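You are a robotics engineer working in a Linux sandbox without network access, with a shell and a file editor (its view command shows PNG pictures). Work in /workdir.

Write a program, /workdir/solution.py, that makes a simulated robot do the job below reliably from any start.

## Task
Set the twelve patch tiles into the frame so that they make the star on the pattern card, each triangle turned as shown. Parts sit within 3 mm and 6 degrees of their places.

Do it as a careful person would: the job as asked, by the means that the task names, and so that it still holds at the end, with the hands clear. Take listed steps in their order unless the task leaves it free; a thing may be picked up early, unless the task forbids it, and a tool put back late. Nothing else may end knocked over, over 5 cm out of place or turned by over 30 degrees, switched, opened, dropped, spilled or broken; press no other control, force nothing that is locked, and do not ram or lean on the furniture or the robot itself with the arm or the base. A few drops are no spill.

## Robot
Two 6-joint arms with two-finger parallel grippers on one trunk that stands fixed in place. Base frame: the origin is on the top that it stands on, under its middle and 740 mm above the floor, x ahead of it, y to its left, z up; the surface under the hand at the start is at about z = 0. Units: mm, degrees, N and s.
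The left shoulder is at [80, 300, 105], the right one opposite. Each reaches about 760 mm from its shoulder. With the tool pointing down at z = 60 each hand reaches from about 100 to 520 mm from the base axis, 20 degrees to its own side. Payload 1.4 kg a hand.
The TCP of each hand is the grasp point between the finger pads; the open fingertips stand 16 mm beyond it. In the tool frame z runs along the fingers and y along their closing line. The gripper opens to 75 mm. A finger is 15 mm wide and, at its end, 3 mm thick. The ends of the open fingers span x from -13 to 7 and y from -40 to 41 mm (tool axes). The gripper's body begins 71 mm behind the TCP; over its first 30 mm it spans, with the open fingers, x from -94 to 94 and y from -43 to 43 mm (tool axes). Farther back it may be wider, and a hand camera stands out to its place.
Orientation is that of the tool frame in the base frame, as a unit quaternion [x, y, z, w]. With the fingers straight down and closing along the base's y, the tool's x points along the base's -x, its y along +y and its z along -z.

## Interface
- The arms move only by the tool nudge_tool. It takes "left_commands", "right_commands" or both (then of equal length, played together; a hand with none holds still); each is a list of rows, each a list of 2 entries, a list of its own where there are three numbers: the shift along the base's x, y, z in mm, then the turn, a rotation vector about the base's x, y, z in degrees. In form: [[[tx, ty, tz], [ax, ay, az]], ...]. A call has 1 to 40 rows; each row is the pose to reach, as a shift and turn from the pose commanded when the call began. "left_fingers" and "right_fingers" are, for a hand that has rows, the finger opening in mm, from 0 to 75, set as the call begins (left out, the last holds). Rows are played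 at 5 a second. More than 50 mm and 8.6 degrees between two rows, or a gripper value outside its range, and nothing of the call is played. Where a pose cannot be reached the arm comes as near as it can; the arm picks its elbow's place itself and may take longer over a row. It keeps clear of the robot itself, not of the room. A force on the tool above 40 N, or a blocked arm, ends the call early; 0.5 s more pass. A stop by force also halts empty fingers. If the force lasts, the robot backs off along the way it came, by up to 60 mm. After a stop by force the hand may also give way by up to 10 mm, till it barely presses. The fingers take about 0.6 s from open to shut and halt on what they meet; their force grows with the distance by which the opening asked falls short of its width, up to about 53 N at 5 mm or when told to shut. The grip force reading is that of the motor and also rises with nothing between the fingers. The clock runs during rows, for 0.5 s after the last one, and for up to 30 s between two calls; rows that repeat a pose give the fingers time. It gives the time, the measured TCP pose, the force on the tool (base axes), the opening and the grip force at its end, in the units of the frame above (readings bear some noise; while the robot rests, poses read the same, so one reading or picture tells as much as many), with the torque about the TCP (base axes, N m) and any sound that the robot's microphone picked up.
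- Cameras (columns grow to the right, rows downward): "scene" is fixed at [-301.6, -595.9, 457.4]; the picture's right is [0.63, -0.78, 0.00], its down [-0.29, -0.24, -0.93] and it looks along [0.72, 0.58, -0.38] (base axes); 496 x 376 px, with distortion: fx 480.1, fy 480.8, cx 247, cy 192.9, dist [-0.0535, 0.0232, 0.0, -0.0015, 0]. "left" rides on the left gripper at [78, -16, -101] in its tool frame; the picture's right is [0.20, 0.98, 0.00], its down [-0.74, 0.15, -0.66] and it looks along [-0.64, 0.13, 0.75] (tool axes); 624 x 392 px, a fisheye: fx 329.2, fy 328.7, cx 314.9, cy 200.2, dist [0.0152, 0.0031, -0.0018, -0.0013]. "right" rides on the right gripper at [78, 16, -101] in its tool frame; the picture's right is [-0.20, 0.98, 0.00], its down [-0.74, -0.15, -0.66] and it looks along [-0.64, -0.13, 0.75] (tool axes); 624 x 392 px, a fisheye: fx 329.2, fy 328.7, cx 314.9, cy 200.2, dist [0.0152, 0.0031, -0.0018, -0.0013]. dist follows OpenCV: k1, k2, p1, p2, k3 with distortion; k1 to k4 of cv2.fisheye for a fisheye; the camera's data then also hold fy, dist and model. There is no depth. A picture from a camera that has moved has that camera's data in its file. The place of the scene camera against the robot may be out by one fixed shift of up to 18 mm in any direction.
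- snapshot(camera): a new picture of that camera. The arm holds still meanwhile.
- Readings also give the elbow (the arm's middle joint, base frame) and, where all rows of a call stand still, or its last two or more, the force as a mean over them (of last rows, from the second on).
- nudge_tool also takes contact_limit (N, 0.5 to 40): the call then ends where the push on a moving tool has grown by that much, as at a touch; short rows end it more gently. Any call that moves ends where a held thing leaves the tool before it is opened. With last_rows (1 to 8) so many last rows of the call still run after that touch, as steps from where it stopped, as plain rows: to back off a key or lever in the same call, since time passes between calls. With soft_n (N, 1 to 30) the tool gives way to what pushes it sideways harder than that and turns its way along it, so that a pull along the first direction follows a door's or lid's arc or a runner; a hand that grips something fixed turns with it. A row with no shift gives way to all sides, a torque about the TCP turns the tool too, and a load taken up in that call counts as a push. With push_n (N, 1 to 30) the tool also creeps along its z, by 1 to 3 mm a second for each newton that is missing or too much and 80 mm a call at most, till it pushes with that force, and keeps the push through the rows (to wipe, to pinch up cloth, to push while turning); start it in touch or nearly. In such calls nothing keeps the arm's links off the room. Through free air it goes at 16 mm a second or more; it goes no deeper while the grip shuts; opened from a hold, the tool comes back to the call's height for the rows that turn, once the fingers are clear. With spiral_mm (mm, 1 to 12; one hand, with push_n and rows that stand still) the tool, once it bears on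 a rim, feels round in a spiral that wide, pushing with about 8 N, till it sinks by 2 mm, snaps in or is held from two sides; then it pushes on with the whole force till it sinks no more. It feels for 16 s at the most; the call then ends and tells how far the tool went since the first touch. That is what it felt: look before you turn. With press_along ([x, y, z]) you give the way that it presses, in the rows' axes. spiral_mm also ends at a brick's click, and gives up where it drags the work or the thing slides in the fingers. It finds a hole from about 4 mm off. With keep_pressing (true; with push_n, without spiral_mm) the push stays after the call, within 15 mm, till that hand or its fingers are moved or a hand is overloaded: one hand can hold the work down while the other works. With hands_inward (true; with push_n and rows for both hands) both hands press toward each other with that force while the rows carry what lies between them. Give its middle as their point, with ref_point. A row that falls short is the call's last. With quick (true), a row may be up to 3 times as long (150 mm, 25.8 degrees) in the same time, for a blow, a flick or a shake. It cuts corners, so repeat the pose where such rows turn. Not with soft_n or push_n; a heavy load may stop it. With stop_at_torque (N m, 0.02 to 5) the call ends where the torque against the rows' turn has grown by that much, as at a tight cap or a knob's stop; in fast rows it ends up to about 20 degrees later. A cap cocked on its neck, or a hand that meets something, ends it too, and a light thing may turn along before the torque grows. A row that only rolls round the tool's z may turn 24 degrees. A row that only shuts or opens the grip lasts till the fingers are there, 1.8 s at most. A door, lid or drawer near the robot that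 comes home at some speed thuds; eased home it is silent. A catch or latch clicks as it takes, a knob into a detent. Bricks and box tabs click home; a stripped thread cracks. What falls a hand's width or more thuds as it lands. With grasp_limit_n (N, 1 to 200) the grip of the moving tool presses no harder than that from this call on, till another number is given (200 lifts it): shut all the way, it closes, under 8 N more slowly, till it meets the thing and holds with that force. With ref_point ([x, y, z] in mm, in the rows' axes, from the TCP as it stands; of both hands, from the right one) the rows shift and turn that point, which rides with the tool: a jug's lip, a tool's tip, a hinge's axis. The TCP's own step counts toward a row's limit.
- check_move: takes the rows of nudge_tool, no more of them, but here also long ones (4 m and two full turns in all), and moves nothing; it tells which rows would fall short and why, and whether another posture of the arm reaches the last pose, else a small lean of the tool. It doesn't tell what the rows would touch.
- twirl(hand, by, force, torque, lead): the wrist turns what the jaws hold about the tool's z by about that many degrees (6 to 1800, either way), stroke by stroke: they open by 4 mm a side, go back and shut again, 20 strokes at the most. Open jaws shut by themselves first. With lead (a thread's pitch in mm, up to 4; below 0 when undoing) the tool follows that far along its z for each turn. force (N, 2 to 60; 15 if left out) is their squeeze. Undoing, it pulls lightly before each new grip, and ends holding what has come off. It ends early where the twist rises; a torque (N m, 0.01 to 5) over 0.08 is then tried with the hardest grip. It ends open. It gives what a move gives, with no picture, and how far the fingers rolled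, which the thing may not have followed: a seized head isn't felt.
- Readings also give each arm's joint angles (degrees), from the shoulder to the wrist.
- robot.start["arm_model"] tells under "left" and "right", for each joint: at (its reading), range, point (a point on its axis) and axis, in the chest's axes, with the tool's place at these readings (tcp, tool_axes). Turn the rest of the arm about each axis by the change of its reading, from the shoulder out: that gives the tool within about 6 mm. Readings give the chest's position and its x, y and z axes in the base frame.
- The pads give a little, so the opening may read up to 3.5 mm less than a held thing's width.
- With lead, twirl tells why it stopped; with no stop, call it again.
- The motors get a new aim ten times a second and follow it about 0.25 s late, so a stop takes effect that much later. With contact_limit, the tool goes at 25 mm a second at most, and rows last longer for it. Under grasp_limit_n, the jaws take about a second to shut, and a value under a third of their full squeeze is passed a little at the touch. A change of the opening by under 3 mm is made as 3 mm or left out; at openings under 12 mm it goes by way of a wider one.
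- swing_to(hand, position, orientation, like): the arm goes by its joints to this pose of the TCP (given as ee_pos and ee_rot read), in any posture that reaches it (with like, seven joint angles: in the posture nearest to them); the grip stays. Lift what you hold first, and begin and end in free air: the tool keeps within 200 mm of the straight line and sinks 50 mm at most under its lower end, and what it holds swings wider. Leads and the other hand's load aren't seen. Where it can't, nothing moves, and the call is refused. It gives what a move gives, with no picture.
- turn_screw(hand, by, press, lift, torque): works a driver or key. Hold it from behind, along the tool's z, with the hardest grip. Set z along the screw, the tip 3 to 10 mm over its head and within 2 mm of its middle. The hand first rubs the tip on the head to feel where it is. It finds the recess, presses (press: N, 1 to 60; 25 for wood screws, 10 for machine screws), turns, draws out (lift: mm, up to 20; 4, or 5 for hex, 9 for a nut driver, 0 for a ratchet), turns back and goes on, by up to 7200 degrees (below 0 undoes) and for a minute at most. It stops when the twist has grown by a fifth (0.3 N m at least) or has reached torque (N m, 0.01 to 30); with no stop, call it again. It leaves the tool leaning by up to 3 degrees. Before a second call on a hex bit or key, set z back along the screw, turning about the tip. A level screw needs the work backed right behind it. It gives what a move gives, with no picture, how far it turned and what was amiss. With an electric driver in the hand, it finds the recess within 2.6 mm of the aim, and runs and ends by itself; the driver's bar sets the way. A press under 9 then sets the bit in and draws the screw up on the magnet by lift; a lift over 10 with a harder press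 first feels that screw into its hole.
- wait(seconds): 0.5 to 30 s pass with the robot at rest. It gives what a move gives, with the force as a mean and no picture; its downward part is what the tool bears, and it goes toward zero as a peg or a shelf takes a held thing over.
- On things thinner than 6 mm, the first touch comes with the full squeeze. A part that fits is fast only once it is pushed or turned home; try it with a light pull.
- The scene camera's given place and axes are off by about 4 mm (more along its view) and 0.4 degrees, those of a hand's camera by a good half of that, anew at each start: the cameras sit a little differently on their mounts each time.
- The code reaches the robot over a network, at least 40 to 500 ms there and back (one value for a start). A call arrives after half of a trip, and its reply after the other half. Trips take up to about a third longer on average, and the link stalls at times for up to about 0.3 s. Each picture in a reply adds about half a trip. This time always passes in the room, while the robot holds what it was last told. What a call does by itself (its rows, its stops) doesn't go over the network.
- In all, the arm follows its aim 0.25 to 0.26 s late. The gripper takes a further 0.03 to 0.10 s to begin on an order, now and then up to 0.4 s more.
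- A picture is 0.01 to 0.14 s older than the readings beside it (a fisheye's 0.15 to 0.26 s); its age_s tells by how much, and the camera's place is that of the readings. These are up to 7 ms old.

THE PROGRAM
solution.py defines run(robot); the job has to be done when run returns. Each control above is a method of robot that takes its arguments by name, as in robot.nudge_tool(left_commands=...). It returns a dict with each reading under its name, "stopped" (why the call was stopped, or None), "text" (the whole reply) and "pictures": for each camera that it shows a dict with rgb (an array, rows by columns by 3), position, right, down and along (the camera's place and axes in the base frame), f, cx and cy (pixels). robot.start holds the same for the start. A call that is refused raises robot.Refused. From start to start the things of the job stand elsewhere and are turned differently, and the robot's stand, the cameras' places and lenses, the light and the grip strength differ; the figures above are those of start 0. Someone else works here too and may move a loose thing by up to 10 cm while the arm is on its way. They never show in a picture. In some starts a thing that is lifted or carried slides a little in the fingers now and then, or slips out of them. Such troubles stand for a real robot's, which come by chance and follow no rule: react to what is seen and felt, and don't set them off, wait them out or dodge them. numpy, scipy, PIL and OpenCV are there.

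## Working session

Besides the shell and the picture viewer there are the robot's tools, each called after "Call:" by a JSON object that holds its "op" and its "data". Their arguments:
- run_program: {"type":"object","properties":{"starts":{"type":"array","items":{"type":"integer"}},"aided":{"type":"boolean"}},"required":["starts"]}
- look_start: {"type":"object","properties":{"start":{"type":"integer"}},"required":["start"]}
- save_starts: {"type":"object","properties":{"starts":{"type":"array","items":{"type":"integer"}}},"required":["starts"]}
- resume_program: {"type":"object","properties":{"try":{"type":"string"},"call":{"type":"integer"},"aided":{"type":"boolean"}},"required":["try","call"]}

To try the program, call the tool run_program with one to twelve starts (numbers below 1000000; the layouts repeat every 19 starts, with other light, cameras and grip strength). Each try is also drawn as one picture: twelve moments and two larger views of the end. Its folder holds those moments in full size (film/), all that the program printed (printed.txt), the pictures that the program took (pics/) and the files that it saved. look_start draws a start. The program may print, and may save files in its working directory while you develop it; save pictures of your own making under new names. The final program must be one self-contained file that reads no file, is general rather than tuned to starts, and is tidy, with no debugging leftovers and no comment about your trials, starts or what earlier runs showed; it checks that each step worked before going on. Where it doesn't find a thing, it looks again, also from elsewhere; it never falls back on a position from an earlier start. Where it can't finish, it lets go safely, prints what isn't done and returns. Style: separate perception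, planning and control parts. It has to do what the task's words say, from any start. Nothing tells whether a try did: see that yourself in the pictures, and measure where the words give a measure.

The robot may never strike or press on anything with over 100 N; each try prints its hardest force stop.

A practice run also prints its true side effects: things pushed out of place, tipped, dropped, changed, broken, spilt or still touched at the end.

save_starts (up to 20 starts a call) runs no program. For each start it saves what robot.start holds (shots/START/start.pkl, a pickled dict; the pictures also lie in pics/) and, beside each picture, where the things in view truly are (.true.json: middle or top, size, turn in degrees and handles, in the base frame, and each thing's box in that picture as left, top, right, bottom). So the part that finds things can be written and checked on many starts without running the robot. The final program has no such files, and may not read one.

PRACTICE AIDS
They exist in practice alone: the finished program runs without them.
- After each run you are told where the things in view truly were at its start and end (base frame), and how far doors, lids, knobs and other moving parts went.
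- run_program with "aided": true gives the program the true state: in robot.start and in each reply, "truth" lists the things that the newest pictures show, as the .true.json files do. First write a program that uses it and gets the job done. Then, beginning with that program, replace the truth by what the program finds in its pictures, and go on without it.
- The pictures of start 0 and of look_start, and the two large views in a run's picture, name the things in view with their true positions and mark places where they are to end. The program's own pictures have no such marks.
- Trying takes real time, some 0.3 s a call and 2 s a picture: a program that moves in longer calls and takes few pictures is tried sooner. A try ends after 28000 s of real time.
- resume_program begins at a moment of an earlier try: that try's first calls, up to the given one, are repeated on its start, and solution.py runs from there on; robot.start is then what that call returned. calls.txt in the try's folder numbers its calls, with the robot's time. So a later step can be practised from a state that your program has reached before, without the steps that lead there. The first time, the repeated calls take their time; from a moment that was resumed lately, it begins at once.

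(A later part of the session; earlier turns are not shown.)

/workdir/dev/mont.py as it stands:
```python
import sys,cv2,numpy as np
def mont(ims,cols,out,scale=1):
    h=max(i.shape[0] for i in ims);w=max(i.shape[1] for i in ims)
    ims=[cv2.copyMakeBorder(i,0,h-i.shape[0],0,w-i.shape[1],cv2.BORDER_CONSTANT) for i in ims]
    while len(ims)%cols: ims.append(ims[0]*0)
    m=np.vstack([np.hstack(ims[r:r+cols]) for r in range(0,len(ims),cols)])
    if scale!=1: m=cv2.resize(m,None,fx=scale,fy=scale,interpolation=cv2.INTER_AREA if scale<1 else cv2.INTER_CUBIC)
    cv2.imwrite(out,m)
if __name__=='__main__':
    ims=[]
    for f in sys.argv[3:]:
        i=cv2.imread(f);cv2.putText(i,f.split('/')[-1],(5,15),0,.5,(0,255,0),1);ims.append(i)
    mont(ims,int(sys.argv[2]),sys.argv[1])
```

View /tmp/m0.png

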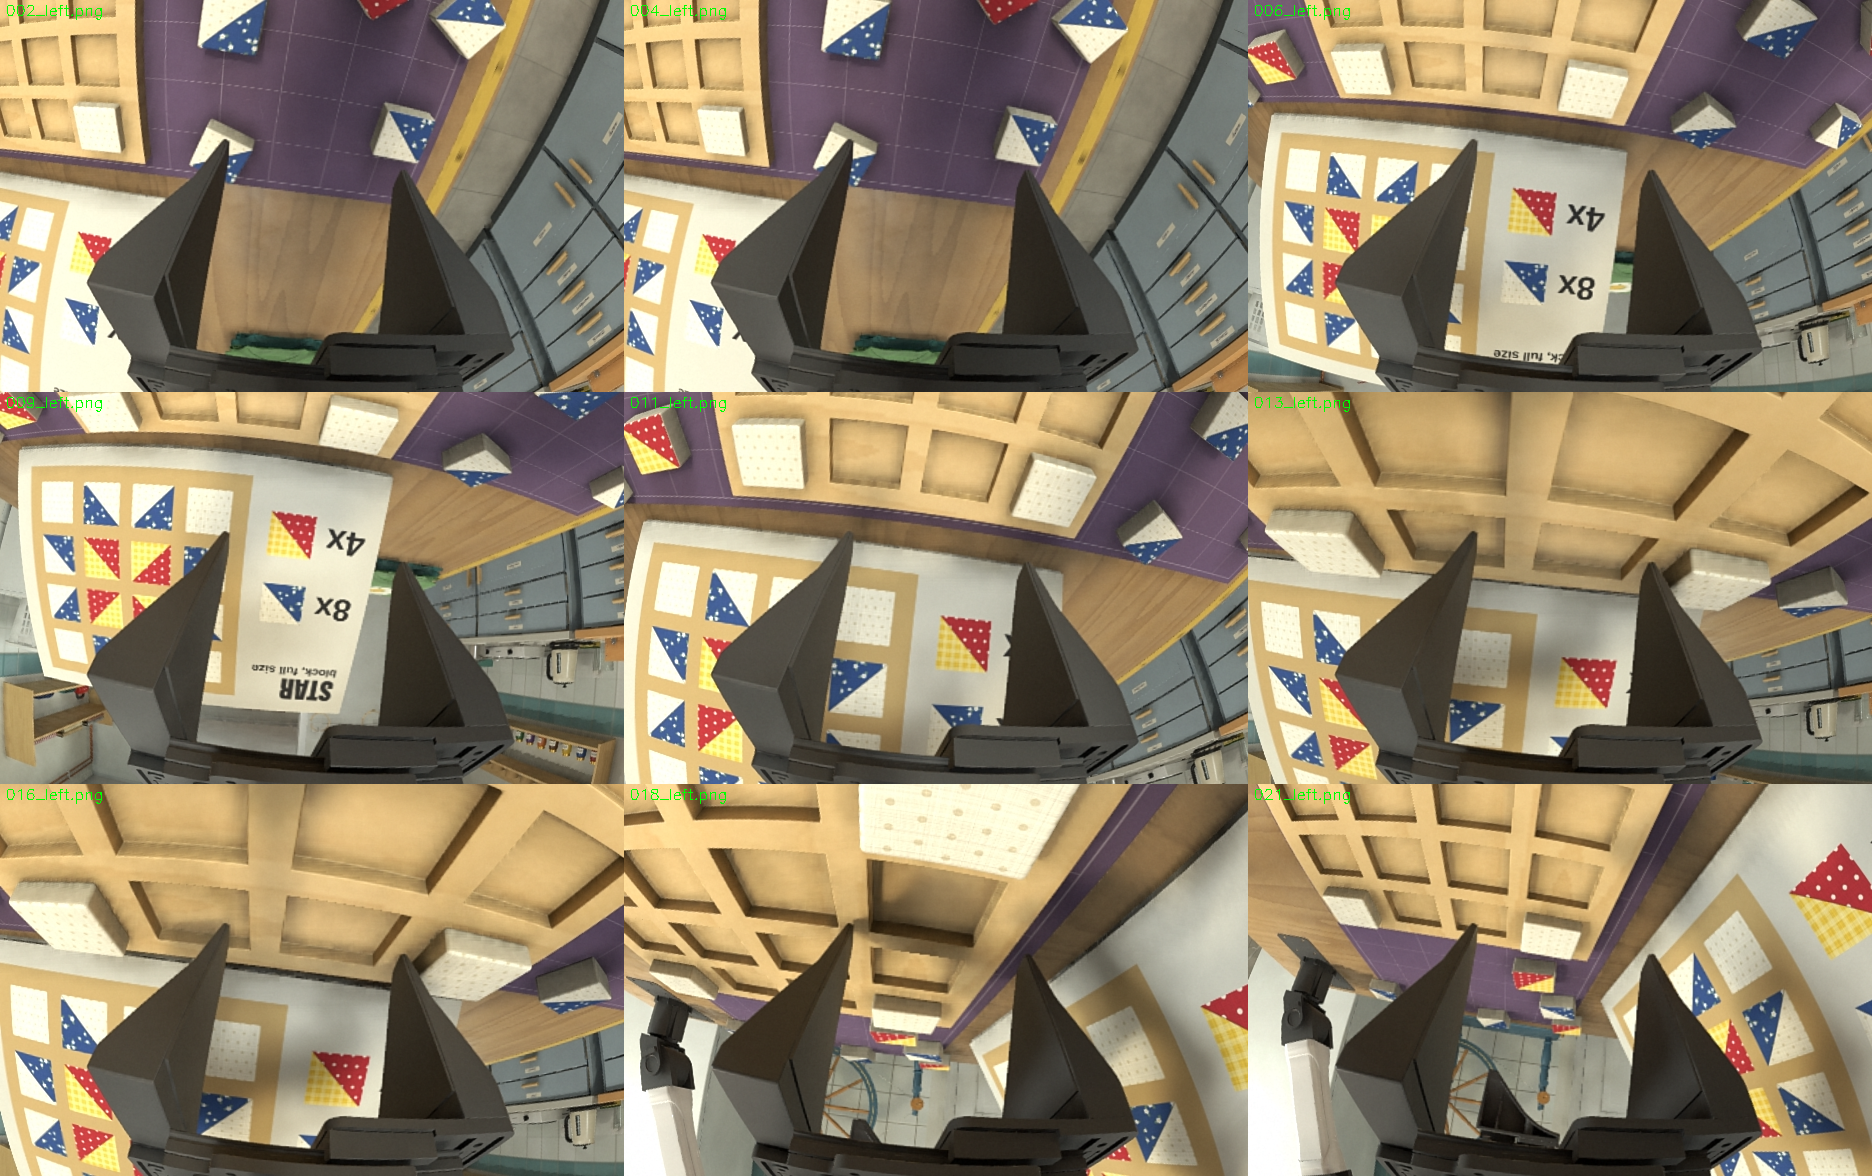

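```bash
cd /workdir && cat > dev/kin.py <<'E'
import numpy as np
from scipy.spatial.transform import Rotation as Rot
DOWN=np.diag([-1.,1,-1])
def rot(axis,deg):
    a=np.radians(deg);x,y,z=axis
    K=np.array([[0,-z,y],[z,0,-x],[-y,x,0.]])
    return np.eye(3)+np.sin(a)*K+(1-np.cos(a))*K@K
def rx(a): return rot((1,0,0),a)
def ry(a): return rot((0,1,0),a)
def rz(a): return rot((0,0,1),a)
def rv(R): return Rot.from_matrix(R).as_rotvec(degrees=True)
class Kin:
    def __init__(s,start,h):
        m=start['arm_model'][h];c=np.array(start['chest position'])
        s.idx=[i for i,a in enumerate(m['axis']) if np.linalg.norm(a)>.5]
        s.at=np.array(m['at'])[s.idx];s.rng=np.array(m['range'])[s.idx]
        s.pt=np.array(m['point'])[s.idx]+c;s.ax=np.array(m['axis'])[s.idx];s.ax/=np.linalg.norm(s.ax,axis=1)[:,None]
        s.tcp=np.array(m['tcp'])+c;s.R0=Rot.from_matrix(np.array(m['tool_axes']).T).as_matrix()
    def fk(s,q,jac=False):
        R=np.eye(3);t=np.zeros(3);P=[];A=[]
        for p,a,d in zip(s.pt,s.ax,q-s.at):
            P.append(R@p+t);A.append(R@a)
            r=rot(a,d);t=t+R@(p-r@p);R=R@r
        p=R@s.tcp+t;R=R@s.R0
        if not jac: return p,R
        P=np.array(P);A=np.array(A)
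        return p,R,np.vstack([np.cross(A,p-P).T*np.pi/180,A.T]),P,A
    def ik(s,p,R,q=None):
        q=(s.at if q is None else q).copy()
        for i in range(60):
            pp,RR,J,_,_=s.fk(q,True)
            e=np.r_[p-pp,rv(R@RR.T)]
            if np.abs(e).max()<.02: return q
            W=np.array([1,1,1,4,4,4.])
            Jw=J*W[:,None];d=np.linalg.solve(Jw.T@Jw+.01*np.eye(6),Jw.T@(e*W))
            q=q+d*min(1,20/np.abs(d).max())
        return None
    def margin(s,q):
        return -99 if q is None else np.minimum(q-s.rng[:,0],s.rng[:,1]-q).min()
E
python3 - <<'E'
import sys;sys.path.insert(0,'/workdir/dev')
from kin import *
import pickle
s=pickle.load(open('/workdir/shots/0/start.pkl','rb'))
k=Kin(s,'left')
print(k.fk(np.array([35.8, 27.8, 89.5, 38.8, 104.1, 32.4])), np.array([374,59,70])+[62.4,-9.3,-26.2])
print(k.fk(np.array([0.7, -1.7, 97.3, 56.9, 88.8, 0.3])), np.array([330,300,200])+[63.7,-7.7,-28.4])
for tilt in (0,-10,-20,10,20):
  print('tilt',tilt)
  for z in (15,30,60,90,120,150,180,220,260):
    row=[]
    for r in range(80,620,30):
        q=k.ik(np.array([60+r,300,z]),ry(tilt)@DOWN)
        row.append('%4d'%k.margin(q))
    print('%4d'%z,' '.join(row))
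print('    ',' '.join('%4d'%r for r in range(80,620,30)))
for r in (110,150,200,300,400,450,500): print(r,k.ik(np.array([60+r,300,25]),DOWN))
E
```

```text
(array([436.98539672,  49.94793768,  44.03310909]), array([[-8.87212648e-01,  1.41194352e-02,  4.61144617e-01],
       [-8.48638598e-04,  9.99479956e-01, -3.22350405e-02],
       [-4.61359942e-01, -2.89906808e-02, -8.86739276e-01]])) [436.4  49.7  43.8]
(array([393.71664012, 292.26423837, 171.24620533]), array([[-0.88707026,  0.01725846,  0.46131172],
       [ 0.00562172,  0.99963068, -0.02658772],
       [-0.46160021, -0.02099181, -0.88683966]])) [393.7 292.3 171.6]
tilt 0
  15   22   27   32   37   38   38   37   35   32   29   25   20   13  -99  -99  -99  -99  -99
  30   24   29   32   34   34   34   33   31   29   26   22   17    9  -99  -99  -99  -99  -99
  60   17   21   24   26   27   27   26   25   23   20   16   10    2  -99  -99  -99  -99  -99
  90   10   14   17   19   20   20   20   18   16   13    9    3  -11  -99  -99  -99  -99  -99
 120    3    7   10   12   13   13   13   12    9    6    2   -5  -99  -99  -99  -99  -99  -99
 150   -2    0    3    5    6    6    6    5    2    0   -6  -99  -99  -99  -99  -99  -99  -99
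 180   -8   -5   -2   -1    0    0    0   -2   -4   -9  -19  -99  -99  -99  -99  -99  -99  -99
 220  -16  -13  -11  -10   -9   -9  -10  -12  -17  -29  -99  -99  -99  -99  -99  -99  -99  -99
 260  -24  -22  -20  -19  -19  -20  -22  -27  -99  -99  -99  -99  -99  -99  -99  -99  -99  -99
tilt -10
  15   18   21   25   30   36   42   47   46   45   43   40   36   32   25   15  -99  -99  -99
  30   22   24   28   33   38   43   43   43   41   39   37   33   28   22   11  -99  -99  -99
  60   18   24   28   32   34   36   36   36   35   33   30   27   22   15  -99  -99  -99  -99
  90   11   17   21   25   27   29   29   29   28   26   24   20   15    6  -99  -99  -99  -99
 120    6   11   15   18   20   22   22   22   21   20   17   13    7  -99  -99  -99  -99  -99
 150    0    5    8   11   13   15   15   15   14   12    9    5   -4  -99  -99  -99  -99  -99
 180   -4    0    2    5    7    8    9    8    7    5    1   -5  -99  -99  -99  -99  -99  -99
 220  -12   -8   -5   -3   -1    0    0   -1   -2   -6  -13  -99  -99  -99  -99  -99  -99  -99
 260  -19  -16  -14  -12  -11  -10  -11  -12  -16  -99  -99  -99  -99  -99  -99  -99  -99  -99
tilt -20
  15   15   16   19   23   28   33   39   45   52   56   54   52   48   44   39   31  -99  -99
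  30   18   20   22   26   30   35   41   47   54   53   51   49   45   41   36   28  -99  -99
  60   18   25   29   32   36   41   46   47   47   46   44   42   39   35   29   19  -99  -99
  90   13   20   25   30   34   37   39   40   40   39   38   36   33   28   21  -99  -99  -99
 120    8   14   19   24   27   30   32   33   33   33   31   29   26   21   11  -99  -99  -99
 150    3    9   14   18   21   23   25   26   26   26   24   22   18   11  -99  -99  -99  -99
 180    0    4    8   12   15   17   18   19   19   19   17   14    9  -99  -99  -99  -99  -99
 220   -7   -3    0    3    6    8    9   10   10    8    6    1  -99  -99  -99  -99  -99  -99
 260  -14  -10   -7   -4   -2    0    0    0    0   -3   -9  -99  -99  -99  -99  -99  -99  -99
tilt 10
  15   26   30   31   31   30   28   26   23   20   16   10    2  -99  -99  -99  -99  -99  -99
  30   23   26   27   27   26   25   23   20   17   13    7   -1  -99  -99  -99  -99  -99  -99
  60   15   18   19   20   19   18   17   14   11    6    0   -9  -99  -99  -99  -99  -99  -99
  90    8   10   12   13   13   12   10    8    4    0   -6  -99  -99  -99  -99  -99  -99  -99
 120    1    3    5    6    6    5    3    1   -1   -7  -16  -99  -99  -99  -99  -99  -99  -99
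 150   -5   -3   -1    0    0   -1   -2   -5   -9  -15  -99  -99  -99  -99  -99  -99  -99  -99
 180  -11   -9   -8   -7   -7   -8  -10  -13  -17  -29  -99  -99  -99  -99  -99  -99  -99  -99
 220  -20  -18  -17  -16  -17  -18  -20  -25  -99  -99  -99  -99  -99  -99  -99  -99  -99  -99
 260  -29  -27  -26  -26  -27  -29  -34  -99  -99  -99  -99  -99  -99  -99  -99  -99  -99  -99
tilt 20
  15   26   26   25   24   22   19   16   12    8    2   -6  -99  -99  -99  -99  -99  -99  -99
  30   21   22   21   20   19   16   13    9    5    0  -10  -99  -99  -99  -99  -99  -99  -99
  60   13   14   14   13   12   10    7    4    0   -7  -18  -99  -99  -99  -99  -99  -99  -99
  90    5    7    7    7    5    3    1   -2   -7  -14  -99  -99  -99  -99  -99  -99  -99  -99
 120   -1    0    0    0    0   -2   -5   -8  -14  -23  -99  -99  -99  -99  -99  -99  -99  -99
 150   -8   -7   -6   -6   -7   -9  -12  -16  -22  -99  -99  -99  -99  -99  -99  -99  -99  -99
 180  -15  -13  -13  -13  -14  -16  -19  -24  -33  -99  -99  -99  -99  -99  -99  -99  -99  -99
 220  -24  -22  -22  -22  -24  -26  -30  -39  -99  -99  -99  -99  -99  -99  -99  -99  -99  -99
 260  -33  -32  -32  -32  -35  -39  -50  -99  -99  -99  -99  -99  -99  -99  -99  -99  -99  -99
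       80  110  140  170  200  230  260  290  320  350  380  410  440  470  500  530  560  590
110 [ 1.70919706e-02 -2.33168189e+01  1.46076485e+02  5.72373306e+01
  9.00021549e+01  1.77626408e-02]
150 [ 1.43579816e-02 -1.28754086e+01  1.39263001e+02  5.36093972e+01
  9.00021620e+01  1.50307969e-02]
200 [ 1.20192061e-02 -1.30003214e+00  1.29316145e+02  5.19801494e+01
  9.00021734e+01  1.26961740e-02]
300 [9.71397664e-03 1.94313116e+01 1.04903253e+02 5.56624333e+01
 9.00021544e+01 1.03845346e-02]
400 [8.36619626e-03 4.13908019e+01 7.09711206e+01 6.76343967e+01
 9.00021547e+01 9.03713595e-03]
450 [7.89872460e-03 5.73753172e+01 4.22900635e+01 8.03303058e+01
 9.00021544e+01 8.56895541e-03]
500 None
```

```bash
cd /workdir && cat > dev/arm0.py <<'E'
import pickle
LOG=[]
class Arm:
    def __init__(s,robot,h):
        s.r=robot;s.h=h;s.last=robot.start;s.k=Kin(robot.start,h)
        s.p,s.R=s.meas()
    def meas(s):
        return np.array(s.last[s.h+'_ee_pos']),Rot.from_quat(s.last[s.h+'_ee_rot']).as_matrix()
    def q(s): return np.array(s.last[s.h+'_joint angles'])[s.k.idx]
    def ok(s,p,R): return s.k.margin(s.k.ik(np.array(p,float),R,s.q()))>3
    def go(s,p,R=None,hold=1,step=30,fingers=None,quiet=False,**k):
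        R=s.R if R is None else R
        p=np.array(p,float);d=p-s.p;w=rv(R@s.R.T)
        n=max(1,int(np.ceil(max(np.linalg.norm(d)/step,np.linalg.norm(w)/7))))
        q=s.q()
        for i in range(1,n+1):
            q=s.k.ik(s.p+d*i/n,Rot.from_rotvec(w*i/n,degrees=True).as_matrix()@s.R,q)
            if s.k.margin(q)<1:
                print('SKIP',p,q);return None
        rows=[[list(d*i/n),list(w*i/n)] for i in range(1,n+1)]
        rows+=[rows[-1]]*hold
        if fingers is not None:k[s.h+'_fingers']=fingers
        o=s.r.nudge_tool(**{s.h+'_commands':rows},**k)
        s.p=p;s.R=R;s.last=o
        mp,mR=s.meas()
        LOG.append(dict(kind='move',h=s.h,p=p,R=R,o=o,qc=q))
        if not quiet or o['stopped']:print(s.h,'t',o['clock'],'cmd',p.round(1),'err',(mp-p).round(1),rv(mR@R.T).round(1),'dq',(s.q()-q).round(1),o['stopped'],o[s.h+'_contact_force'],o[s.h+'_gripper_width'])
        if o['stopped'] or 'out of reach' in o['text']:
            print(o['text']);s.p,s.R=mp,mR
        return o
    def snap(s):
        o=s.r.snapshot(camera=s.h);LOG.append(dict(kind='snap',h=s.h,o=o,last=s.last));return o
E
cat dev/kin.py dev/arm0.py > solution.py; cat >> solution.py <<'E'
def run(robot):
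    T={t['name']:t for t in robot.start['truth']}
    F=np.array(T['patch frame']['centre'])
    LOG.append(dict(kind='start',o=robot.start))
    rng=np.random.default_rng(1)
    for h,sg in(('left',1),('right',-1)):
        a=Arm(robot,h)
        a.go(a.p);a.go(a.p,hold=5)
        a.go([300,sg*300,130],DOWN);a.snap()
        a.go([220,sg*300,130],DOWN);a.snap()
        a.go([250,sg*200,130],DOWN);a.snap()
        n=0
        while n<16:
            p=np.array([rng.uniform(F[0]-130,F[0]+80),F[1]+sg*rng.uniform(-70,170),rng.uniform(70,150)])
            R=rz(-sg*rng.uniform(-60,130))@ry(rng.choice([0,0,10,-10]))@DOWN
            look=p+R@np.array([-30,0,0])
            if np.abs(look[:2]-F[:2]).max()>110 or not a.ok(p,R):continue
            if a.go(p,R,hold=2) is None:continue
            a.snap();n+=1
        a.go([300,sg*150,100],DOWN)
        a.go([F[0],F[1]+sg*80,80],DOWN)
        for ax in range(3):
            for d in [1]*6+[-1]*10+[1]*4:
                a.go(a.p+np.eye(3)[ax]*d,hold=0)
        a.go([330,sg*300,130],DOWN)
    pickle.dump(LOG,open('log.pkl','wb'))
E
```

```text
(no output)
```

Call:
{"op": "run_program", "data": {"starts": [0], "aided": true}}

```text
start 0: the program ran to its end; ended at 240 s after 206 calls; force stops 0; side effects: none; picture: runs/004_start0/film.png
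truly, at the start (base frame, mm): red patch tile middle [430.0, -165.0, 18.0], turned -83.0 degrees; blue patch tile middle [470.0, -252.0, 18.0], turned -166.0 degrees; blue patch tile middle [457.0, 234.0, 18.0], turned 158.0 degrees; red patch tile middle [265.0, 210.0, 18.0], turned -176.0 degrees; blue patch tile middle [339.0, 236.0, 18.0], turned 176.0 degrees; blue patch tile middle [301.0, -321.0, 18.0], turned -81.0 degrees; red patch tile middle [289.0, 335.0, 18.0], turned 135.0 degrees; blue patch tile middle [378.0, -351.0, 18.0], turned 102.0 degrees; blue patch tile middle [201.0, -309.0, 18.0], turned 178.0 degrees; red patch tile middle [495.0, -323.0, 18.0], turned -80.0 degrees; blue patch tile middle [411.0, 389.0, 18.0], turned -91.0 degrees; blue patch tile middle [299.0, 411.0, 18.0], turned -31.0 degrees; patch frame middle [345.0, 30.0, 23.0], turned -90.0 degrees; purple work board middle [345.0, 30.0, 4.0], turned -90.0 degrees; star pattern card middle [626.0, -26.0, 133.0], turned -91.0 degrees
truly, at the end (base frame, mm): red patch tile middle [430.0, -165.0, 18.0], turned -83.0 degrees; blue patch tile middle [470.0, -252.0, 18.0], turned -166.0 degrees; blue patch tile middle [457.0, 234.0, 18.0], turned 158.0 degrees; red patch tile middle [265.0, 210.0, 18.0], turned -176.0 degrees; blue patch tile middle [339.0, 236.0, 18.0], turned 176.0 degrees; blue patch tile middle [301.0, -321.0, 18.0], turned -81.0 degrees; red patch tile middle [289.0, 335.0, 18.0], turned 135.0 degrees; blue patch tile middle [378.0, -351.0, 18.0], turned 102.0 degrees; blue patch tile middle [201.0, -309.0, 18.0], turned 178.0 degrees; red patch tile middle [495.0, -323.0, 18.0], turned -80.0 degrees; blue patch tile middle [411.0, 389.0, 18.0], turned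 -91.0 degrees; blue patch tile middle [299.0, 411.0, 18.0], turned -31.0 degrees; patch frame middle [345.0, 30.0, 23.0], turned -90.0 degrees; purple work board middle [345.0, 30.0, 4.0], turned -90.0 degrees; star pattern card middle [626.0, -26.0, 133.0], turned -91.0 degrees
0.  83.] err [0.4 0.  0.8] [ 0.1 -0.1  0.2] dq [-0.  -0.1 -0.  -0.  -0.  -0.2] None [-2.8, -2.0, -1.3] 75.0
right t 224.1 cmd [345. -50.  84.] err [ 0.4 -0.2 -0.1] [ 0.1 -0.1  0.1] dq [-0.  -0.2  0.2 -0.3 -0.  -0.2] None [2.2, 0.9, 0.4] 75.0
right t 224.9 cmd [345. -50.  85.] err [-0.3 -0.1  0. ] [ 0.1 -0.1  0.2] dq [ 0.1 -0.1  0.1 -0.2 -0.  -0.1] None [-3.1, -2.0, -1.9] 75.0
right t 225.8 cmd [345. -50.  86.] err [0.3 0.1 0.1] [ 0.1 -0.1  0.1] dq [-0.  -0.1  0.1 -0.2 -0.  -0.1] None [-1.3, -2.3, -0.6] 75.0
right t 226.6 cmd [345. -50.  85.] err [-0.3 -0.7  0.1] [0.  0.  0.1] dq [-0.  -0.2  0.1 -0.1 -0.  -0.1] None [1.3, 1.8, 0.2] 75.0
right t 227.4 cmd [345. -50.  84.] err [-0.3 -0.8  0.3] [0.  0.  0.1] dq [-0.  -0.2  0.1  0.1 -0.  -0.1] None [1.4, 1.3, 1.3] 75.0
right t 228.3 cmd [345. -50.  83.] err [-0.2 -0.9  0.3] [0.  0.  0.1] dq [-0.  -0.2  0.2 -0.  -0.  -0.1] None [4.7, 4.4, 0.5] 75.0
right t 229.1 cmd [345. -50.  82.] err [ 0.1 -0.7  0.9] [0.  0.  0.1] dq [-0.  -0.1 -0.   0.1 -0.  -0.1] None [0.3, -0.1, -0.2] 75.0
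right t 229.9 cmd [345. -50.  81.] err [-0.2 -0.9  0. ] [0.  0.  0.1] dq [-0.  -0.1  0.2  0.  -0.  -0.1] None [1.4, 0.4, 0.7] 75.0
right t 230.8 cmd [345. -50.  80.] err [ 0.1 -0.6  0.6] [0.  0.  0.1] dq [-0.  -0.1 -0.1  0.1 -0.  -0.1] None [-0.4, 0.1, 0.4] 75.0
right t 231.6 cmd [345. -50.  79.] err [-0.7 -0.2  0.9] [0.  0.  0.1] dq [ 0.1 -0.1  0.   0.2 -0.  -0.1] None [1.3, -0.1, 0.3] 75.0
right t 232.4 cmd [345. -50.  78.] err [-0.6 -0.8  0.3] [0.  0.1 0.1] dq [-0.  -0.1  0.2 -0.  -0.  -0.1] None [2.0, 1.9, 0.2] 75.0
right t 233.3 cmd [345. -50.  77.] err [-0.1 -0.5  0.8] [0.  0.  0.1] dq [-0.  -0.1  0.   0.1 -0.  -0.1] None [-0.3, 0.1, 1.6] 75.0
right t 234.1 cmd [345. -50.  76.] err [-0.3 -0.8  1.2] [0.  0.  0.1] dq [-0.  -0.1 -0.   0.1 -0.  -0.1] None [2.6, 2.0, 1.1] 75.0
right t 234.9 cmd [345. -50.  77.] err [-0.5 -1.  -0.1] [0.  0.  0.1] dq [-0.  -0.1  0.3 -0.1 -0.  -0.1] None [1.6, 0.8, 0.3] 75.0
right t 235.8 cmd [345. -50.  78.] err [-0.5 -1.1 -0.8] [0.  0.  0.1] dq [-0.  -0.1  0.4 -0.3 -0.  -0.1] None [-0.2, 0.7, -0.9] 75.0
right t 236.6 cmd [345. -50.  79.] err [ 0.5 -0.4  0.2] [ 0.1 -0.1  0.1] dq [-0.  -0.1  0.  -0.1 -0.  -0.1] None [-1.8, -0.2, -1.3] 75.0
right t 237.4 cmd [345. -50.  80.] err [ 0.  -0.8 -0.5] [0.1 0.  0.1] dq [-0.  -0.1  0.2 -0.3 -0.  -0.1] None [0.3, -0.2, -0.2] 75.0
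right t 240.1 cmd [ 330. -300.  130.] err [ 0.8 -2.1  0.2] [-0.3  0.  -0.1] dq [-0.2  0.2 -0.2  0.   0.3 -0.2] None [0.9, 0.4, -1.1] 75.0
```

```bash
cd /workdir && head -62 runs/004_start0/printed.txt | cut -c1-170; python3 dev/mont.py /tmp/m0.png 3 $(ls runs/004_start0/pics/*_left.png | tail -n +2| head -12)
```

```text
left t 1.0 cmd [398.9 298.3 124.5] err [ 0.  -0.1  0.1] [-0.1 -0.  -0. ] dq [ 0. -0. -0. -0.  0. -0.] None [-0.5, -1.0, 0.1] 75.0
left t 2.8 cmd [398.9 298.3 124.5] err [ 0.  -0.1  0.1] [-0.1 -0.  -0. ] dq [ 0. -0. -0. -0.  0. -0.] None [0.0, -0.4, -0.1] 75.0
left t 4.5 cmd [300. 300. 130.] err [-1.3  0.3  0.1] [-0.1  0.1 -0.1] dq [-0.1 -0.1  0.2  0.  -0.1 -0.2] None [-0.8, -0.7, -0.5] 75.0
left t 6.1 cmd [220. 300. 130.] err [ 1.5 -0.2 -0.3] [-0.1 -0.1 -0.2] dq [-0.1  0.2 -0.1 -0.3 -0.1 -0.3] None [1.8, 0.5, 1.1] 75.0
left t 7.9 cmd [250. 200. 130.] err [-0.2 -1.3  0.9] [-0.5  0.1 -0.3] dq [-0.1 -0.  -0.1  0.  -0.5 -0.4] None [1.8, 0.3, -0.1] 75.0
left t 10.6 cmd [303.9 158.6 102.7] err [-0.7 -0.  -0.3] [0.1 0.3 0.1] dq [-0.   0.3 -0.1  0.2 -0.1  0.1] None [-1.6, 1.3, -1.2] 75.0
left t 13.0 cmd [220.8 140.8 113.1] err [ 0.1 -0.3 -0.1] [-0.2  0.2  0. ] dq [-0.1  0.   0.  -0.  -0.3 -0.3] None [1.0, -1.2, 1.0] 75.0
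left t 15.0 cmd [278.7  68.8  80.7] err [-1.3 -0.7 -0. ] [0.1 0.  0.1] dq [ 0.3 -0.1  0.1  0.1  0.   0.3] None [-0.4, 1.6, -0.8] 75.0
left t 17.1 cmd [257.7  23.  130. ] err [-0.1  0.1  0.4] [ 0.1 -0.1 -0.1] dq [ 0.1 -0.1  0.  -0.   0.2 -0. ] None [-3.2, 3.5, -2.7] 75.0
left t 21.9 cmd [345.9 146.4 119. ] err [-0.2  0.1 -0. ] [0.4 0.2 0.2] dq [ 0.1  0.3 -0.3  0.4  0.2  0.3] None [2.0, -1.1, 0.8] 75.0
left t 27.9 cmd [223.3  86.9 106.7] err [-0.   0.4 -0.2] [ 0.1  0.3 -0.3] dq [-0.1  0.2 -0.1  0.1 -0.1 -0.3] None [0.8, 0.2, -0.4] 75.0
left t 33.6 cmd [394.1 102.3  90.8] err [-0.8 -0.   0.5] [0.  0.3 0.2] dq [ 0.   0.1 -0.2  0.3 -0.1  0.1] None [-1.2, 2.1, -0.9] 75.0
SKIP [321.99413512  82.61333227 130.24241662] [ 38.90177426  40.38057735  58.73082411  88.58744579  96.40045819
 -39.48499887]
left t 35.6 cmd [358.5 148.9  85.3] err [ 0.1 -0.5 -0.3] [0.3 0.2 0.2] dq [ 0.1  0.4 -0.4  0.2  0.2  0.3] None [3.0, -1.6, 0.0] 75.0
left t 38.2 cmd [255.2 -20.4 138.4] err [ 0.7  0.1 -0.4] [ 0.   0.1 -0.3] dq [-0.1  0.1 -0.1  0.1 -0.  -0.4] None [1.2, -1.4, 0.8] 75.0
left t 40.7 cmd [314.1  25.8  70.6] err [-0.   0.7  1.1] [ 0.1 -0.  -0.4] dq [-0.1 -0.2 -0.   0.2 -0.1 -0.4] None [-0.5, -0.4, 1.4] 75.0
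left t 45.3 cmd [402.9  61.5 117.2] err [-0.3 -0.3 -1.3] [ 0.1 -0.1 -0.3] dq [ 0.1 -0.1  0.5 -0.4  0.1 -0.3] None [-0.1, -0.9, -0.9] 75.0
left t 51.0 cmd [266.6 144.4  86.9] err [-0.6  0.6 -0. ] [0.3 0.4 0.2] dq [-0.1  0.3 -0.3  0.4 -0.1  0.1] None [1.1, 0.8, 0.1] 75.0
left t 56.8 cmd [360.2   2.9 101.7] err [-0.5  0.4 -0.3] [ 0.1  0.2 -0.4] dq [ 0.   0.1 -0.1  0.2 -0.  -0.4] None [-0.4, 0.7, -0.8] 75.0
SKIP [367.311727   116.92784266 104.4981399 ] [33.63699911 41.33637936 55.06483066 87.07218735 82.53906391 37.5736139 ]
left t 60.3 cmd [375.3 127.5  80.3] err [-1.  -0.8  0.2] [-0.1  0.2  0.1] dq [ 0.1  0.2 -0.3  0.3 -0.1  0.1] None [-2.0, 0.2, -0.1] 75.0
left t 62.7 cmd [303.4 119.6 106.5] err [-0.3 -0.2 -0.2] [0.  0.1 0.2] dq [-0.   0.1 -0.1  0.1 -0.1  0.1] None [2.7, -2.0, 0.6] 75.0
left t 65.3 cmd [367.6  47.6 105.9] err [-0.5 -0.6  1. ] [-0.1  0.3 -0.2] dq [ 0.   0.2 -0.5  0.4 -0.3 -0.2] None [-2.7, 2.6, -2.0] 75.0
left t 67.4 cmd [300. 150. 100.] err [ 0.  -0.8 -0.6] [ 0.1  0.  -0.2] dq [ 0.1  0.2 -0.1 -0.1  0.1  0. ] None [2.7, -1.3, 0.4] 75.0
left t 68.8 cmd [345. 110.  80.] err [-0.1  0.7 -0.5] [ 0.  -0.1 -0.3] dq [-0.  -0.2  0.4 -0.3 -0.  -0.4] None [-5.3, 3.7, -1.4] 75.0
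left t 69.6 cmd [346. 110.  80.] err [ 0.2  0.1 -0.4] [ 0.  -0.2 -0.3] dq [-0.  -0.2  0.3 -0.3 -0.  -0.2] None [-3.0, 2.0, -1.4] 75.0
left t 70.5 cmd [347. 110.  80.] err [0.3 0.5 0. ] [ 0.  -0.2 -0.2] dq [-0.1 -0.2  0.3 -0.3  0.1 -0.3] None [-4.6, 4.0, -1.6] 75.0
left t 71.3 cmd [348. 110.  80.] err [0.8 0.  0.1] [-0.1 -0.2 -0.1] dq [ 0.  -0.1  0.  -0.2  0.1 -0.2] None [1.0, -0.8, -0.2] 75.0
left t 72.2 cmd [349. 110.  80.] err [ 0.2 -0.3  0.1] [-0.1 -0.2 -0.1] dq [ 0.1 -0.2  0.1 -0.2  0.1 -0.1] None [-2.6, 0.7, -0.9] 75.0
left t 73.0 cmd [350. 110.  80.] err [ 0.  -0.4  0.3] [ 0.  -0.2 -0.1] dq [ 0.1 -0.2  0.  -0.2  0.1 -0. ] None [-4.5, 2.9, -2.2] 75.0
left t 73.8 cmd [351. 110.  80.] err [ 0.2 -0.4  0.5] [-0.1 -0.2 -0.1] dq [ 0.  -0.2  0.  -0.1  0.1 -0.1] None [-2.1, 0.1, -1.0] 75.0
left t 74.7 cmd [350. 110.  80.] err [ 0.7 -0.6  0.4] [ 0.  -0.2 -0.1] dq [ 0.1  0.  -0.2 -0.1  0.1 -0. ] None [0.6, 0.3, 0.0] 75.0
left t 75.5 cmd [349. 110.  80.] err [ 1.  -0.6  0. ] [ 0.  -0.1 -0.2] dq [ 0.1  0.2 -0.4  0.   0.1 -0.1] None [2.5, -0.7, 0.6] 75.0
left t 76.3 cmd [348. 110.  80.] err [ 0.7 -0.4 -0.4] [ 0.1  0.1 -0.2] dq [ 0.   0.2 -0.3  0.1  0.1 -0.2] None [3.0, -1.7, 1.1] 75.0
left t 77.2 cmd [347. 110.  80.] err [0.2 0.5 0.3] [ 0.1  0.1 -0.3] dq [-0.1  0.1 -0.2  0.2  0.1 -0.3] None [3.6, -1.6, 1.0] 75.0
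left t 78.0 cmd [346. 110.  80.] err [0.7 0.5 0. ] [ 0.1  0.1 -0.3] dq [-0.   0.2 -0.2  0.2 -0.  -0.3] None [2.5, -0.9, 1.9] 75.0
left t 78.8 cmd [345. 110.  80.] err [ 0.5  0.3 -0.4] [ 0.1  0.1 -0.3] dq [-0.   0.2 -0.3  0.2 -0.  -0.3] None [1.9, -0.8, 0.5] 75.0
left t 79.7 cmd [344. 110.  80.] err [0.5 0.2 0. ] [ 0.1  0.1 -0.3] dq [ 0.   0.2 -0.3  0.2 -0.  -0.4] None [3.8, -0.7, 0.8] 75.0
left t 80.5 cmd [343. 110.  80.] err [ 0.6  0.4 -0.5] [ 0.1  0.1 -0.3] dq [-0.1  0.3 -0.3  0.2 -0.  -0.4] None [2.3, -0.8, 0.5] 75.0
left t 81.3 cmd [342. 110.  80.] err [ 0.2  0.4 -0.5] [ 0.1  0.1 -0.5] dq [-0.   0.2 -0.2  0.1 -0.  -0.3] None [2.2, -0.8, 0.7] 75.0
left t 82.2 cmd [341. 110.  80.] err [0.4 0.7 0.2] [ 0.1  0.1 -0.3] dq [-0.   0.1 -0.1  0.1 -0.  -0.4] None [5.1, -1.5, 0.9] 75.0
left t 83.0 cmd [342. 110.  80.] err [-0.8  0.7 -0.3] [ 0.1  0.1 -0.3] dq [ 0.1 -0.1  0.3  0.  -0.  -0.3] None [1.4, -0.5, 0.3] 75.0
left t 83.9 cmd [343. 110.  80.] err [-0.6  0.1 -0.2] [ 0.1  0.  -0.3] dq [ 0.   0.   0.1 -0.  -0.  -0.3] None [-1.9, 1.7, -0.3] 75.0
left t 84.7 cmd [344. 110.  80.] err [-1.5  0.1 -0.2] [ 0.   0.  -0.3] dq [ 0.1 -0.2  0.4 -0.1 -0.  -0.2] None [-2.3, 1.1, -1.2] 75.0
left t 85.5 cmd [345. 110.  80.] err [-0.6 -0.6 -0.4] [ 0.  -0.1 -0.2] dq [ 0.1 -0.1  0.2 -0.2 -0.  -0.1] None [-3.9, 1.9, -0.9] 75.0
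left t 86.4 cmd [345. 111.  80.] err [-0.1 -0.7 -0.5] [ 0.  -0.1 -0.1] dq [ 0.1  0.   0.  -0.2 -0.   0. ] None [1.7, -0.2, 0.8] 75.0
left t 87.2 cmd [345. 112.  80.] err [-0.1 -0.7 -0.3] [ 0.  -0.1 -0.1] dq [ 0.1  0.1  0.1 -0.1 -0.   0. ] None [3.9, -2.7, 0.5] 75.0
left t 88.1 cmd [345. 113.  80.] err [-0.3  0.  -0.6] [ 0.1  0.  -0.1] dq [ 0.1  0.1  0.1 -0.1  0.1 -0. ] None [2.0, -1.6, 0.6] 75.0
left t 88.9 cmd [345. 114.  80.] err [-0.3 -1.  -0.6] [ 0.1  0.  -0.1] dq [ 0.2  0.2 -0.1 -0.   0.1  0.1] None [1.5, -1.6, 0.2] 75.0
left t 89.7 cmd [345. 115.  80.] err [ 0.1 -0.8 -0.1] [0.1 0.  0. ] dq [ 0.1  0.2 -0.2  0.   0.1  0.1] None [1.3, -1.6, 0.9] 75.0
left t 90.6 cmd [345. 116.  80.] err [-0.4 -0.7 -0.1] [ 0.1  0.  -0.1] dq [ 0.1  0.1 -0.1  0.1  0.1  0.1] None [2.4, -2.5, -0.3] 75.0
left t 91.5 cmd [345. 115.  80.] err [-0.6 -0.4 -0.2] [ 0.1  0.  -0.2] dq [ 0.1 -0.  -0.   0.   0.1 -0.1] None [-1.0, 0.5, -0.5] 75.0
left t 92.3 cmd [345. 114.  80.] err [-0.6  0.6 -0.2] [ 0.1  0.  -0.2] dq [ 0.  -0.1  0.1 -0.   0.1 -0.2] None [-1.0, 0.1, -0.6] 75.0
left t 93.1 cmd [345. 113.  80.] err [ 0.  -0.1  0. ] [ 0.  -0.1 -0.3] dq [ 0.1 -0.   0.  -0.1  0.1 -0.2] None [-1.7, 1.6, -0.3] 75.0
left t 94.0 cmd [345. 112.  80.] err [0.  0.2 0. ] [ 0.  -0.1 -0.3] dq [ 0.  -0.   0.1 -0.1  0.1 -0.3] None [-1.6, 2.2, -0.4] 75.0
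left t 94.8 cmd [345. 111.  80.] err [0.4 0.3 0.1] [ 0.  -0.1 -0.3] dq [ 0.  -0.1  0.1 -0.2 -0.  -0.3] None [-2.0, 1.7, -0.3] 75.0
left t 95.7 cmd [345. 110.  80.] err [0.6 0.3 0.2] [ 0.  -0.2 -0.3] dq [-0.  -0.1 -0.  -0.1 -0.  -0.3] None [-0.5, 1.4, -0.6] 75.0
left t 96.5 cmd [345. 109.  80.] err [ 0.7 -0.5  0.4] [-0.1 -0.2 -0.3] dq [ 0.1  0.  -0.1 -0.1 -0.  -0.2] None [-3.0, 2.5, -0.6] 75.0
left t 97.3 cmd [345. 108.  80.] err [ 0.4 -0.4  0.9] [-0.1 -0.2 -0.3] dq [ 0.  -0.1 -0.1 -0.1 -0.  -0.3] None [-3.1, 2.0, -1.6] 75.0
left t 98.2 cmd [345. 107.  80.] err [ 0.1 -0.2  0.4] [ 0.  -0.2 -0.3] dq [ 0.1 -0.1 -0.  -0.1 -0.  -0.3] None [-3.3, 3.2, -1.2] 75.0
left t 99.0 cmd [345. 106.  80.] err [ 0.5 -0.6  0.7] [-0.1 -0.2 -0.3] dq [ 0.1 -0.  -0.1 -0.  -0.  -0.3] None [-2.0, 1.4, -0.8] 75.0
```

View /tmp/m0.png

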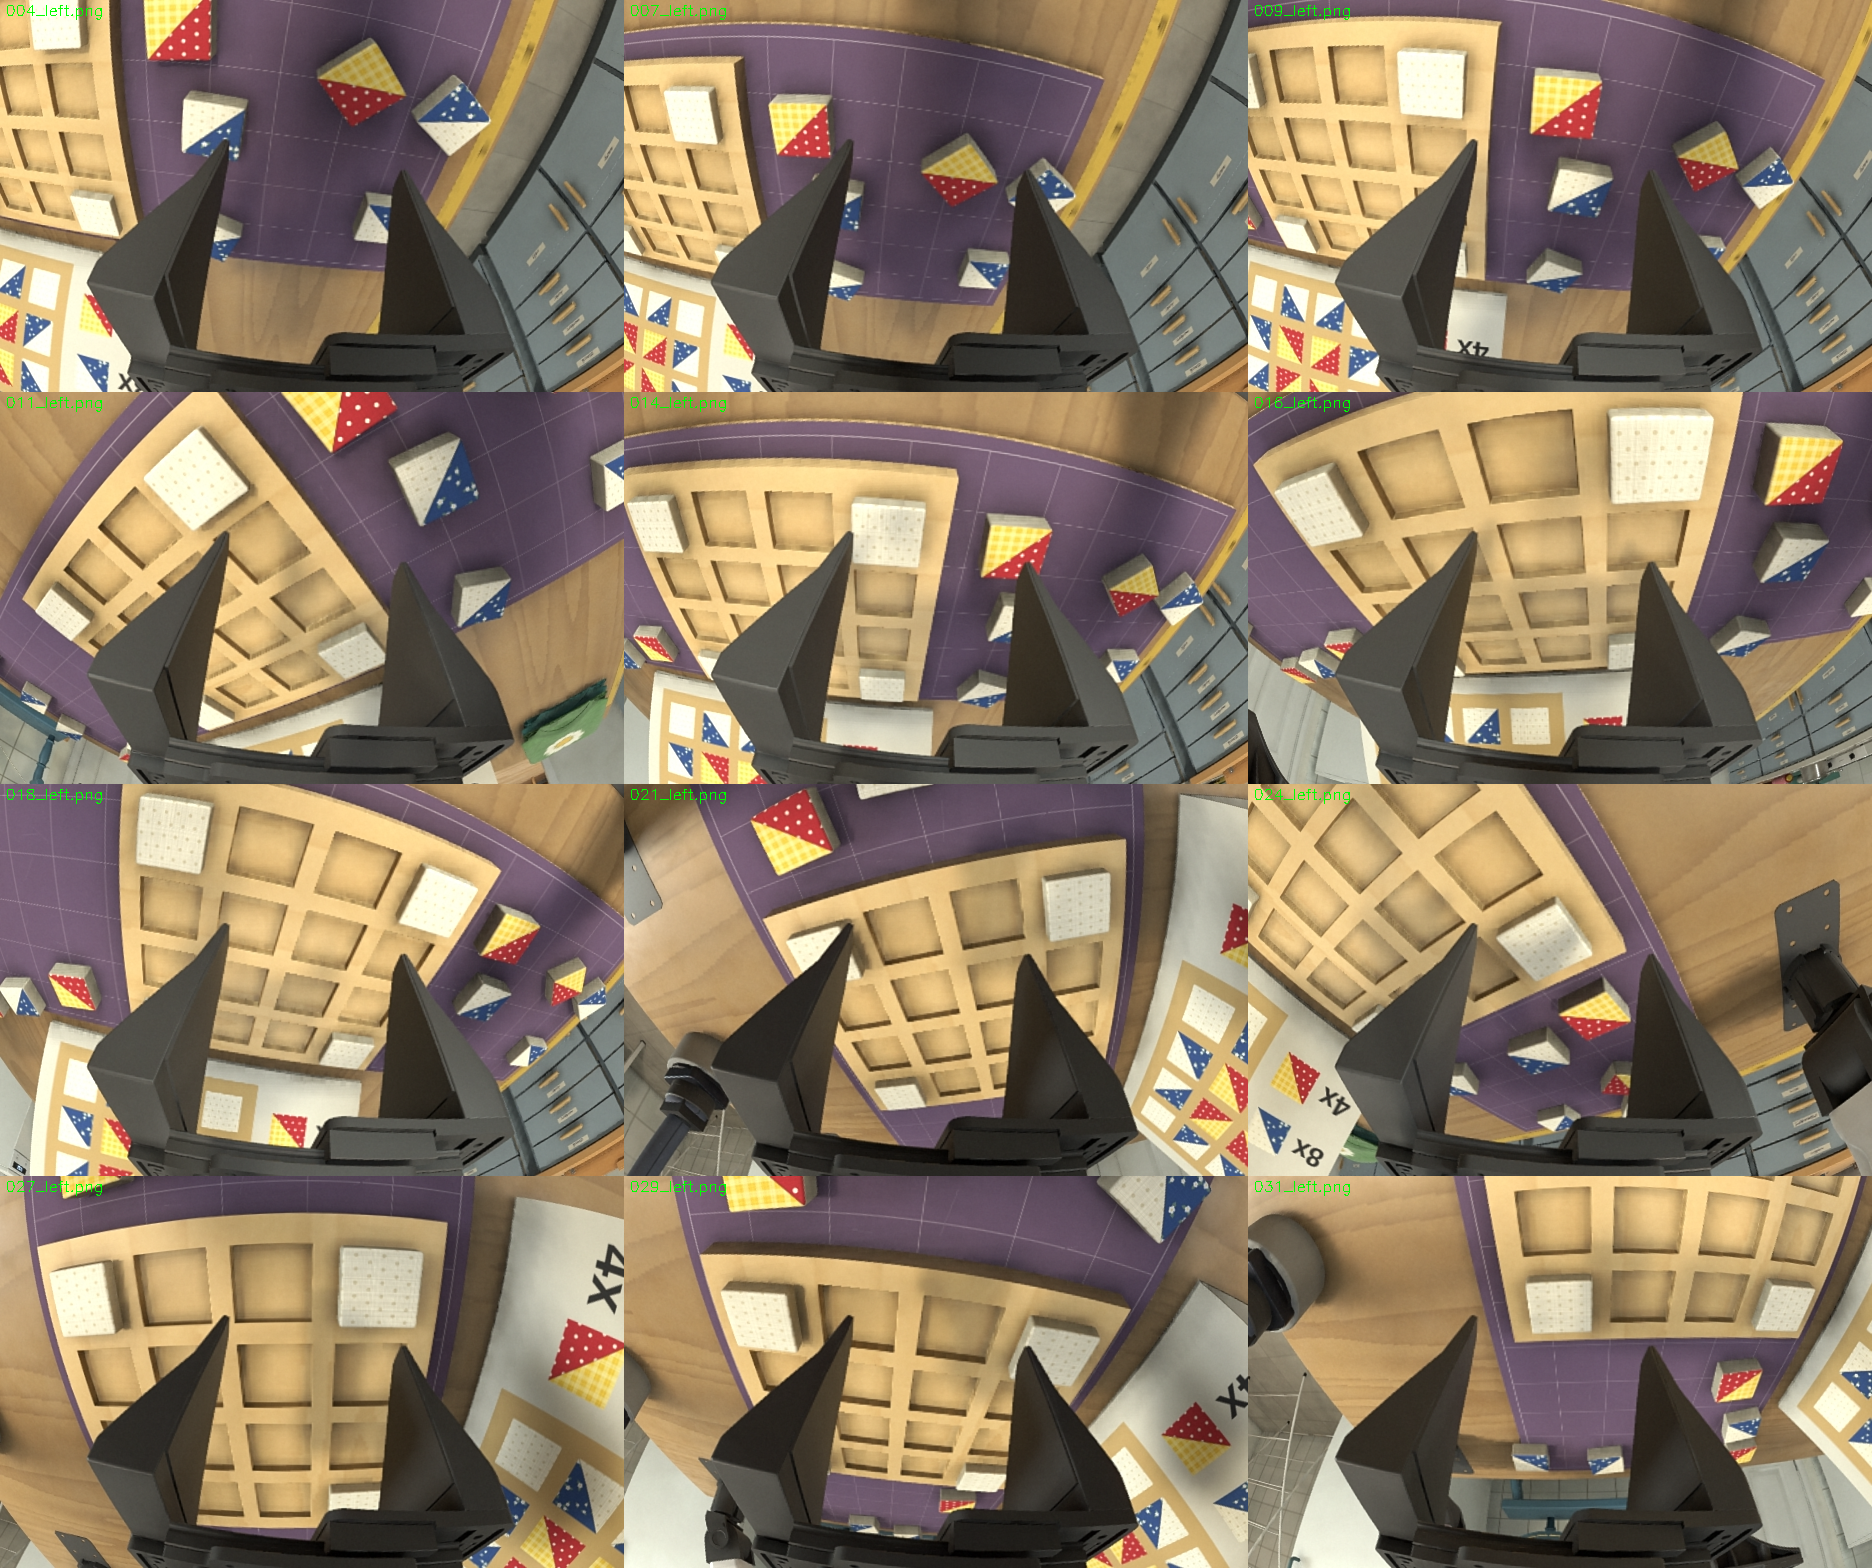

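```bash
cd /workdir && cat > dev/cam.py <<'E'
import numpy as np, cv2
from kin import *
class Cam:
    def __init__(s,pic):
        s.f=np.array([pic['f'],pic['fy']]);s.c=np.array([pic['cx'],pic['cy']]);s.k=np.array(pic['dist'])
        s.p=np.array(pic['position'],float);s.R=Rot.from_matrix(np.array([pic['right'],pic['down'],pic['along']]).T).as_matrix()
        s.rgb=pic['rgb']
    def projc(s,X):
        r=np.maximum(np.hypot(X[...,0],X[...,1]),1e-9);t=np.arctan2(r,X[...,2]);t2=t*t
        d=t*(1+t2*(s.k[0]+t2*(s.k[1]+t2*(s.k[2]+t2*s.k[3]))))
        return X[...,:2]*(d/r)[...,None]*s.f+s.c
    def proj(s,X,p=None,R=None):
        p=s.p if p is None else p;R=s.R if R is None else R
        return s.projc((np.asarray(X,float)-p)@R)
    def rays(s,uv):
        m=(np.asarray(uv,float)-s.c)/s.f;d=np.maximum(np.linalg.norm(m,axis=-1),1e-9);t=d.copy()
        for i in range(5):
            t2=t*t;t=d/(1+t2*(s.k[0]+t2*(s.k[1]+t2*(s.k[2]+t2*s.k[3]))))
        return np.concatenate([m*(np.sin(t)/d)[...,None],np.cos(t)[...,None]],-1)
def square(cx,cy,z,w,n=8):
    c=np.array([[-1,-1],[1,-1],[1,1],[-1,1.]])*w/2
    t=np.linspace(0,1,n,endpoint=False)[:,None]
    P=np.vstack([c[i]*(1-t)+c[(i+1)%4]*t for i in range(4)])+[cx,cy]
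    return np.c_[P,np.full(len(P),z)]
def poly(im,uv,col,sc=1):
    cv2.polylines(im,[np.round(((uv+.5)*sc-.5)*16).astype(np.int32)],True,col,1,cv2.LINE_AA,4)
E
cd dev; python3 - <<'E'
from cam import *;from mont import mont
import pickle
L=pickle.load(open('../runs/004_start0/log.pkl','rb'))
ims=[]
for e in L:
    if e['kind']!='snap':continue
    c=Cam(e['o']['pictures'][e['h']]);im=c.rgb[:,:,::-1].copy()
    poly(im,c.proj(square(345,30,27,260,30)),(0,255,0))
    for i in range(4):
        for j in range(4):
            corner=i in(0,3) and j in (0,3)
            poly(im,c.proj(square(345+60*(i-1.5),30+60*(j-1.5),37 if corner else 27,45 if corner else 48)),(0,0,255))
    for t in e['o']['truth']:
        if 'tile' in t['name']:
            poly(im,c.proj(square(0,0,9.5,45)@rz(t['yaw']).T+t['centre']),(255,255,0))
    ims.append(im)
mont(ims[2:8]+ims[21:27],3,'/tmp/m0.png')
E
```

```text
(no output)
```

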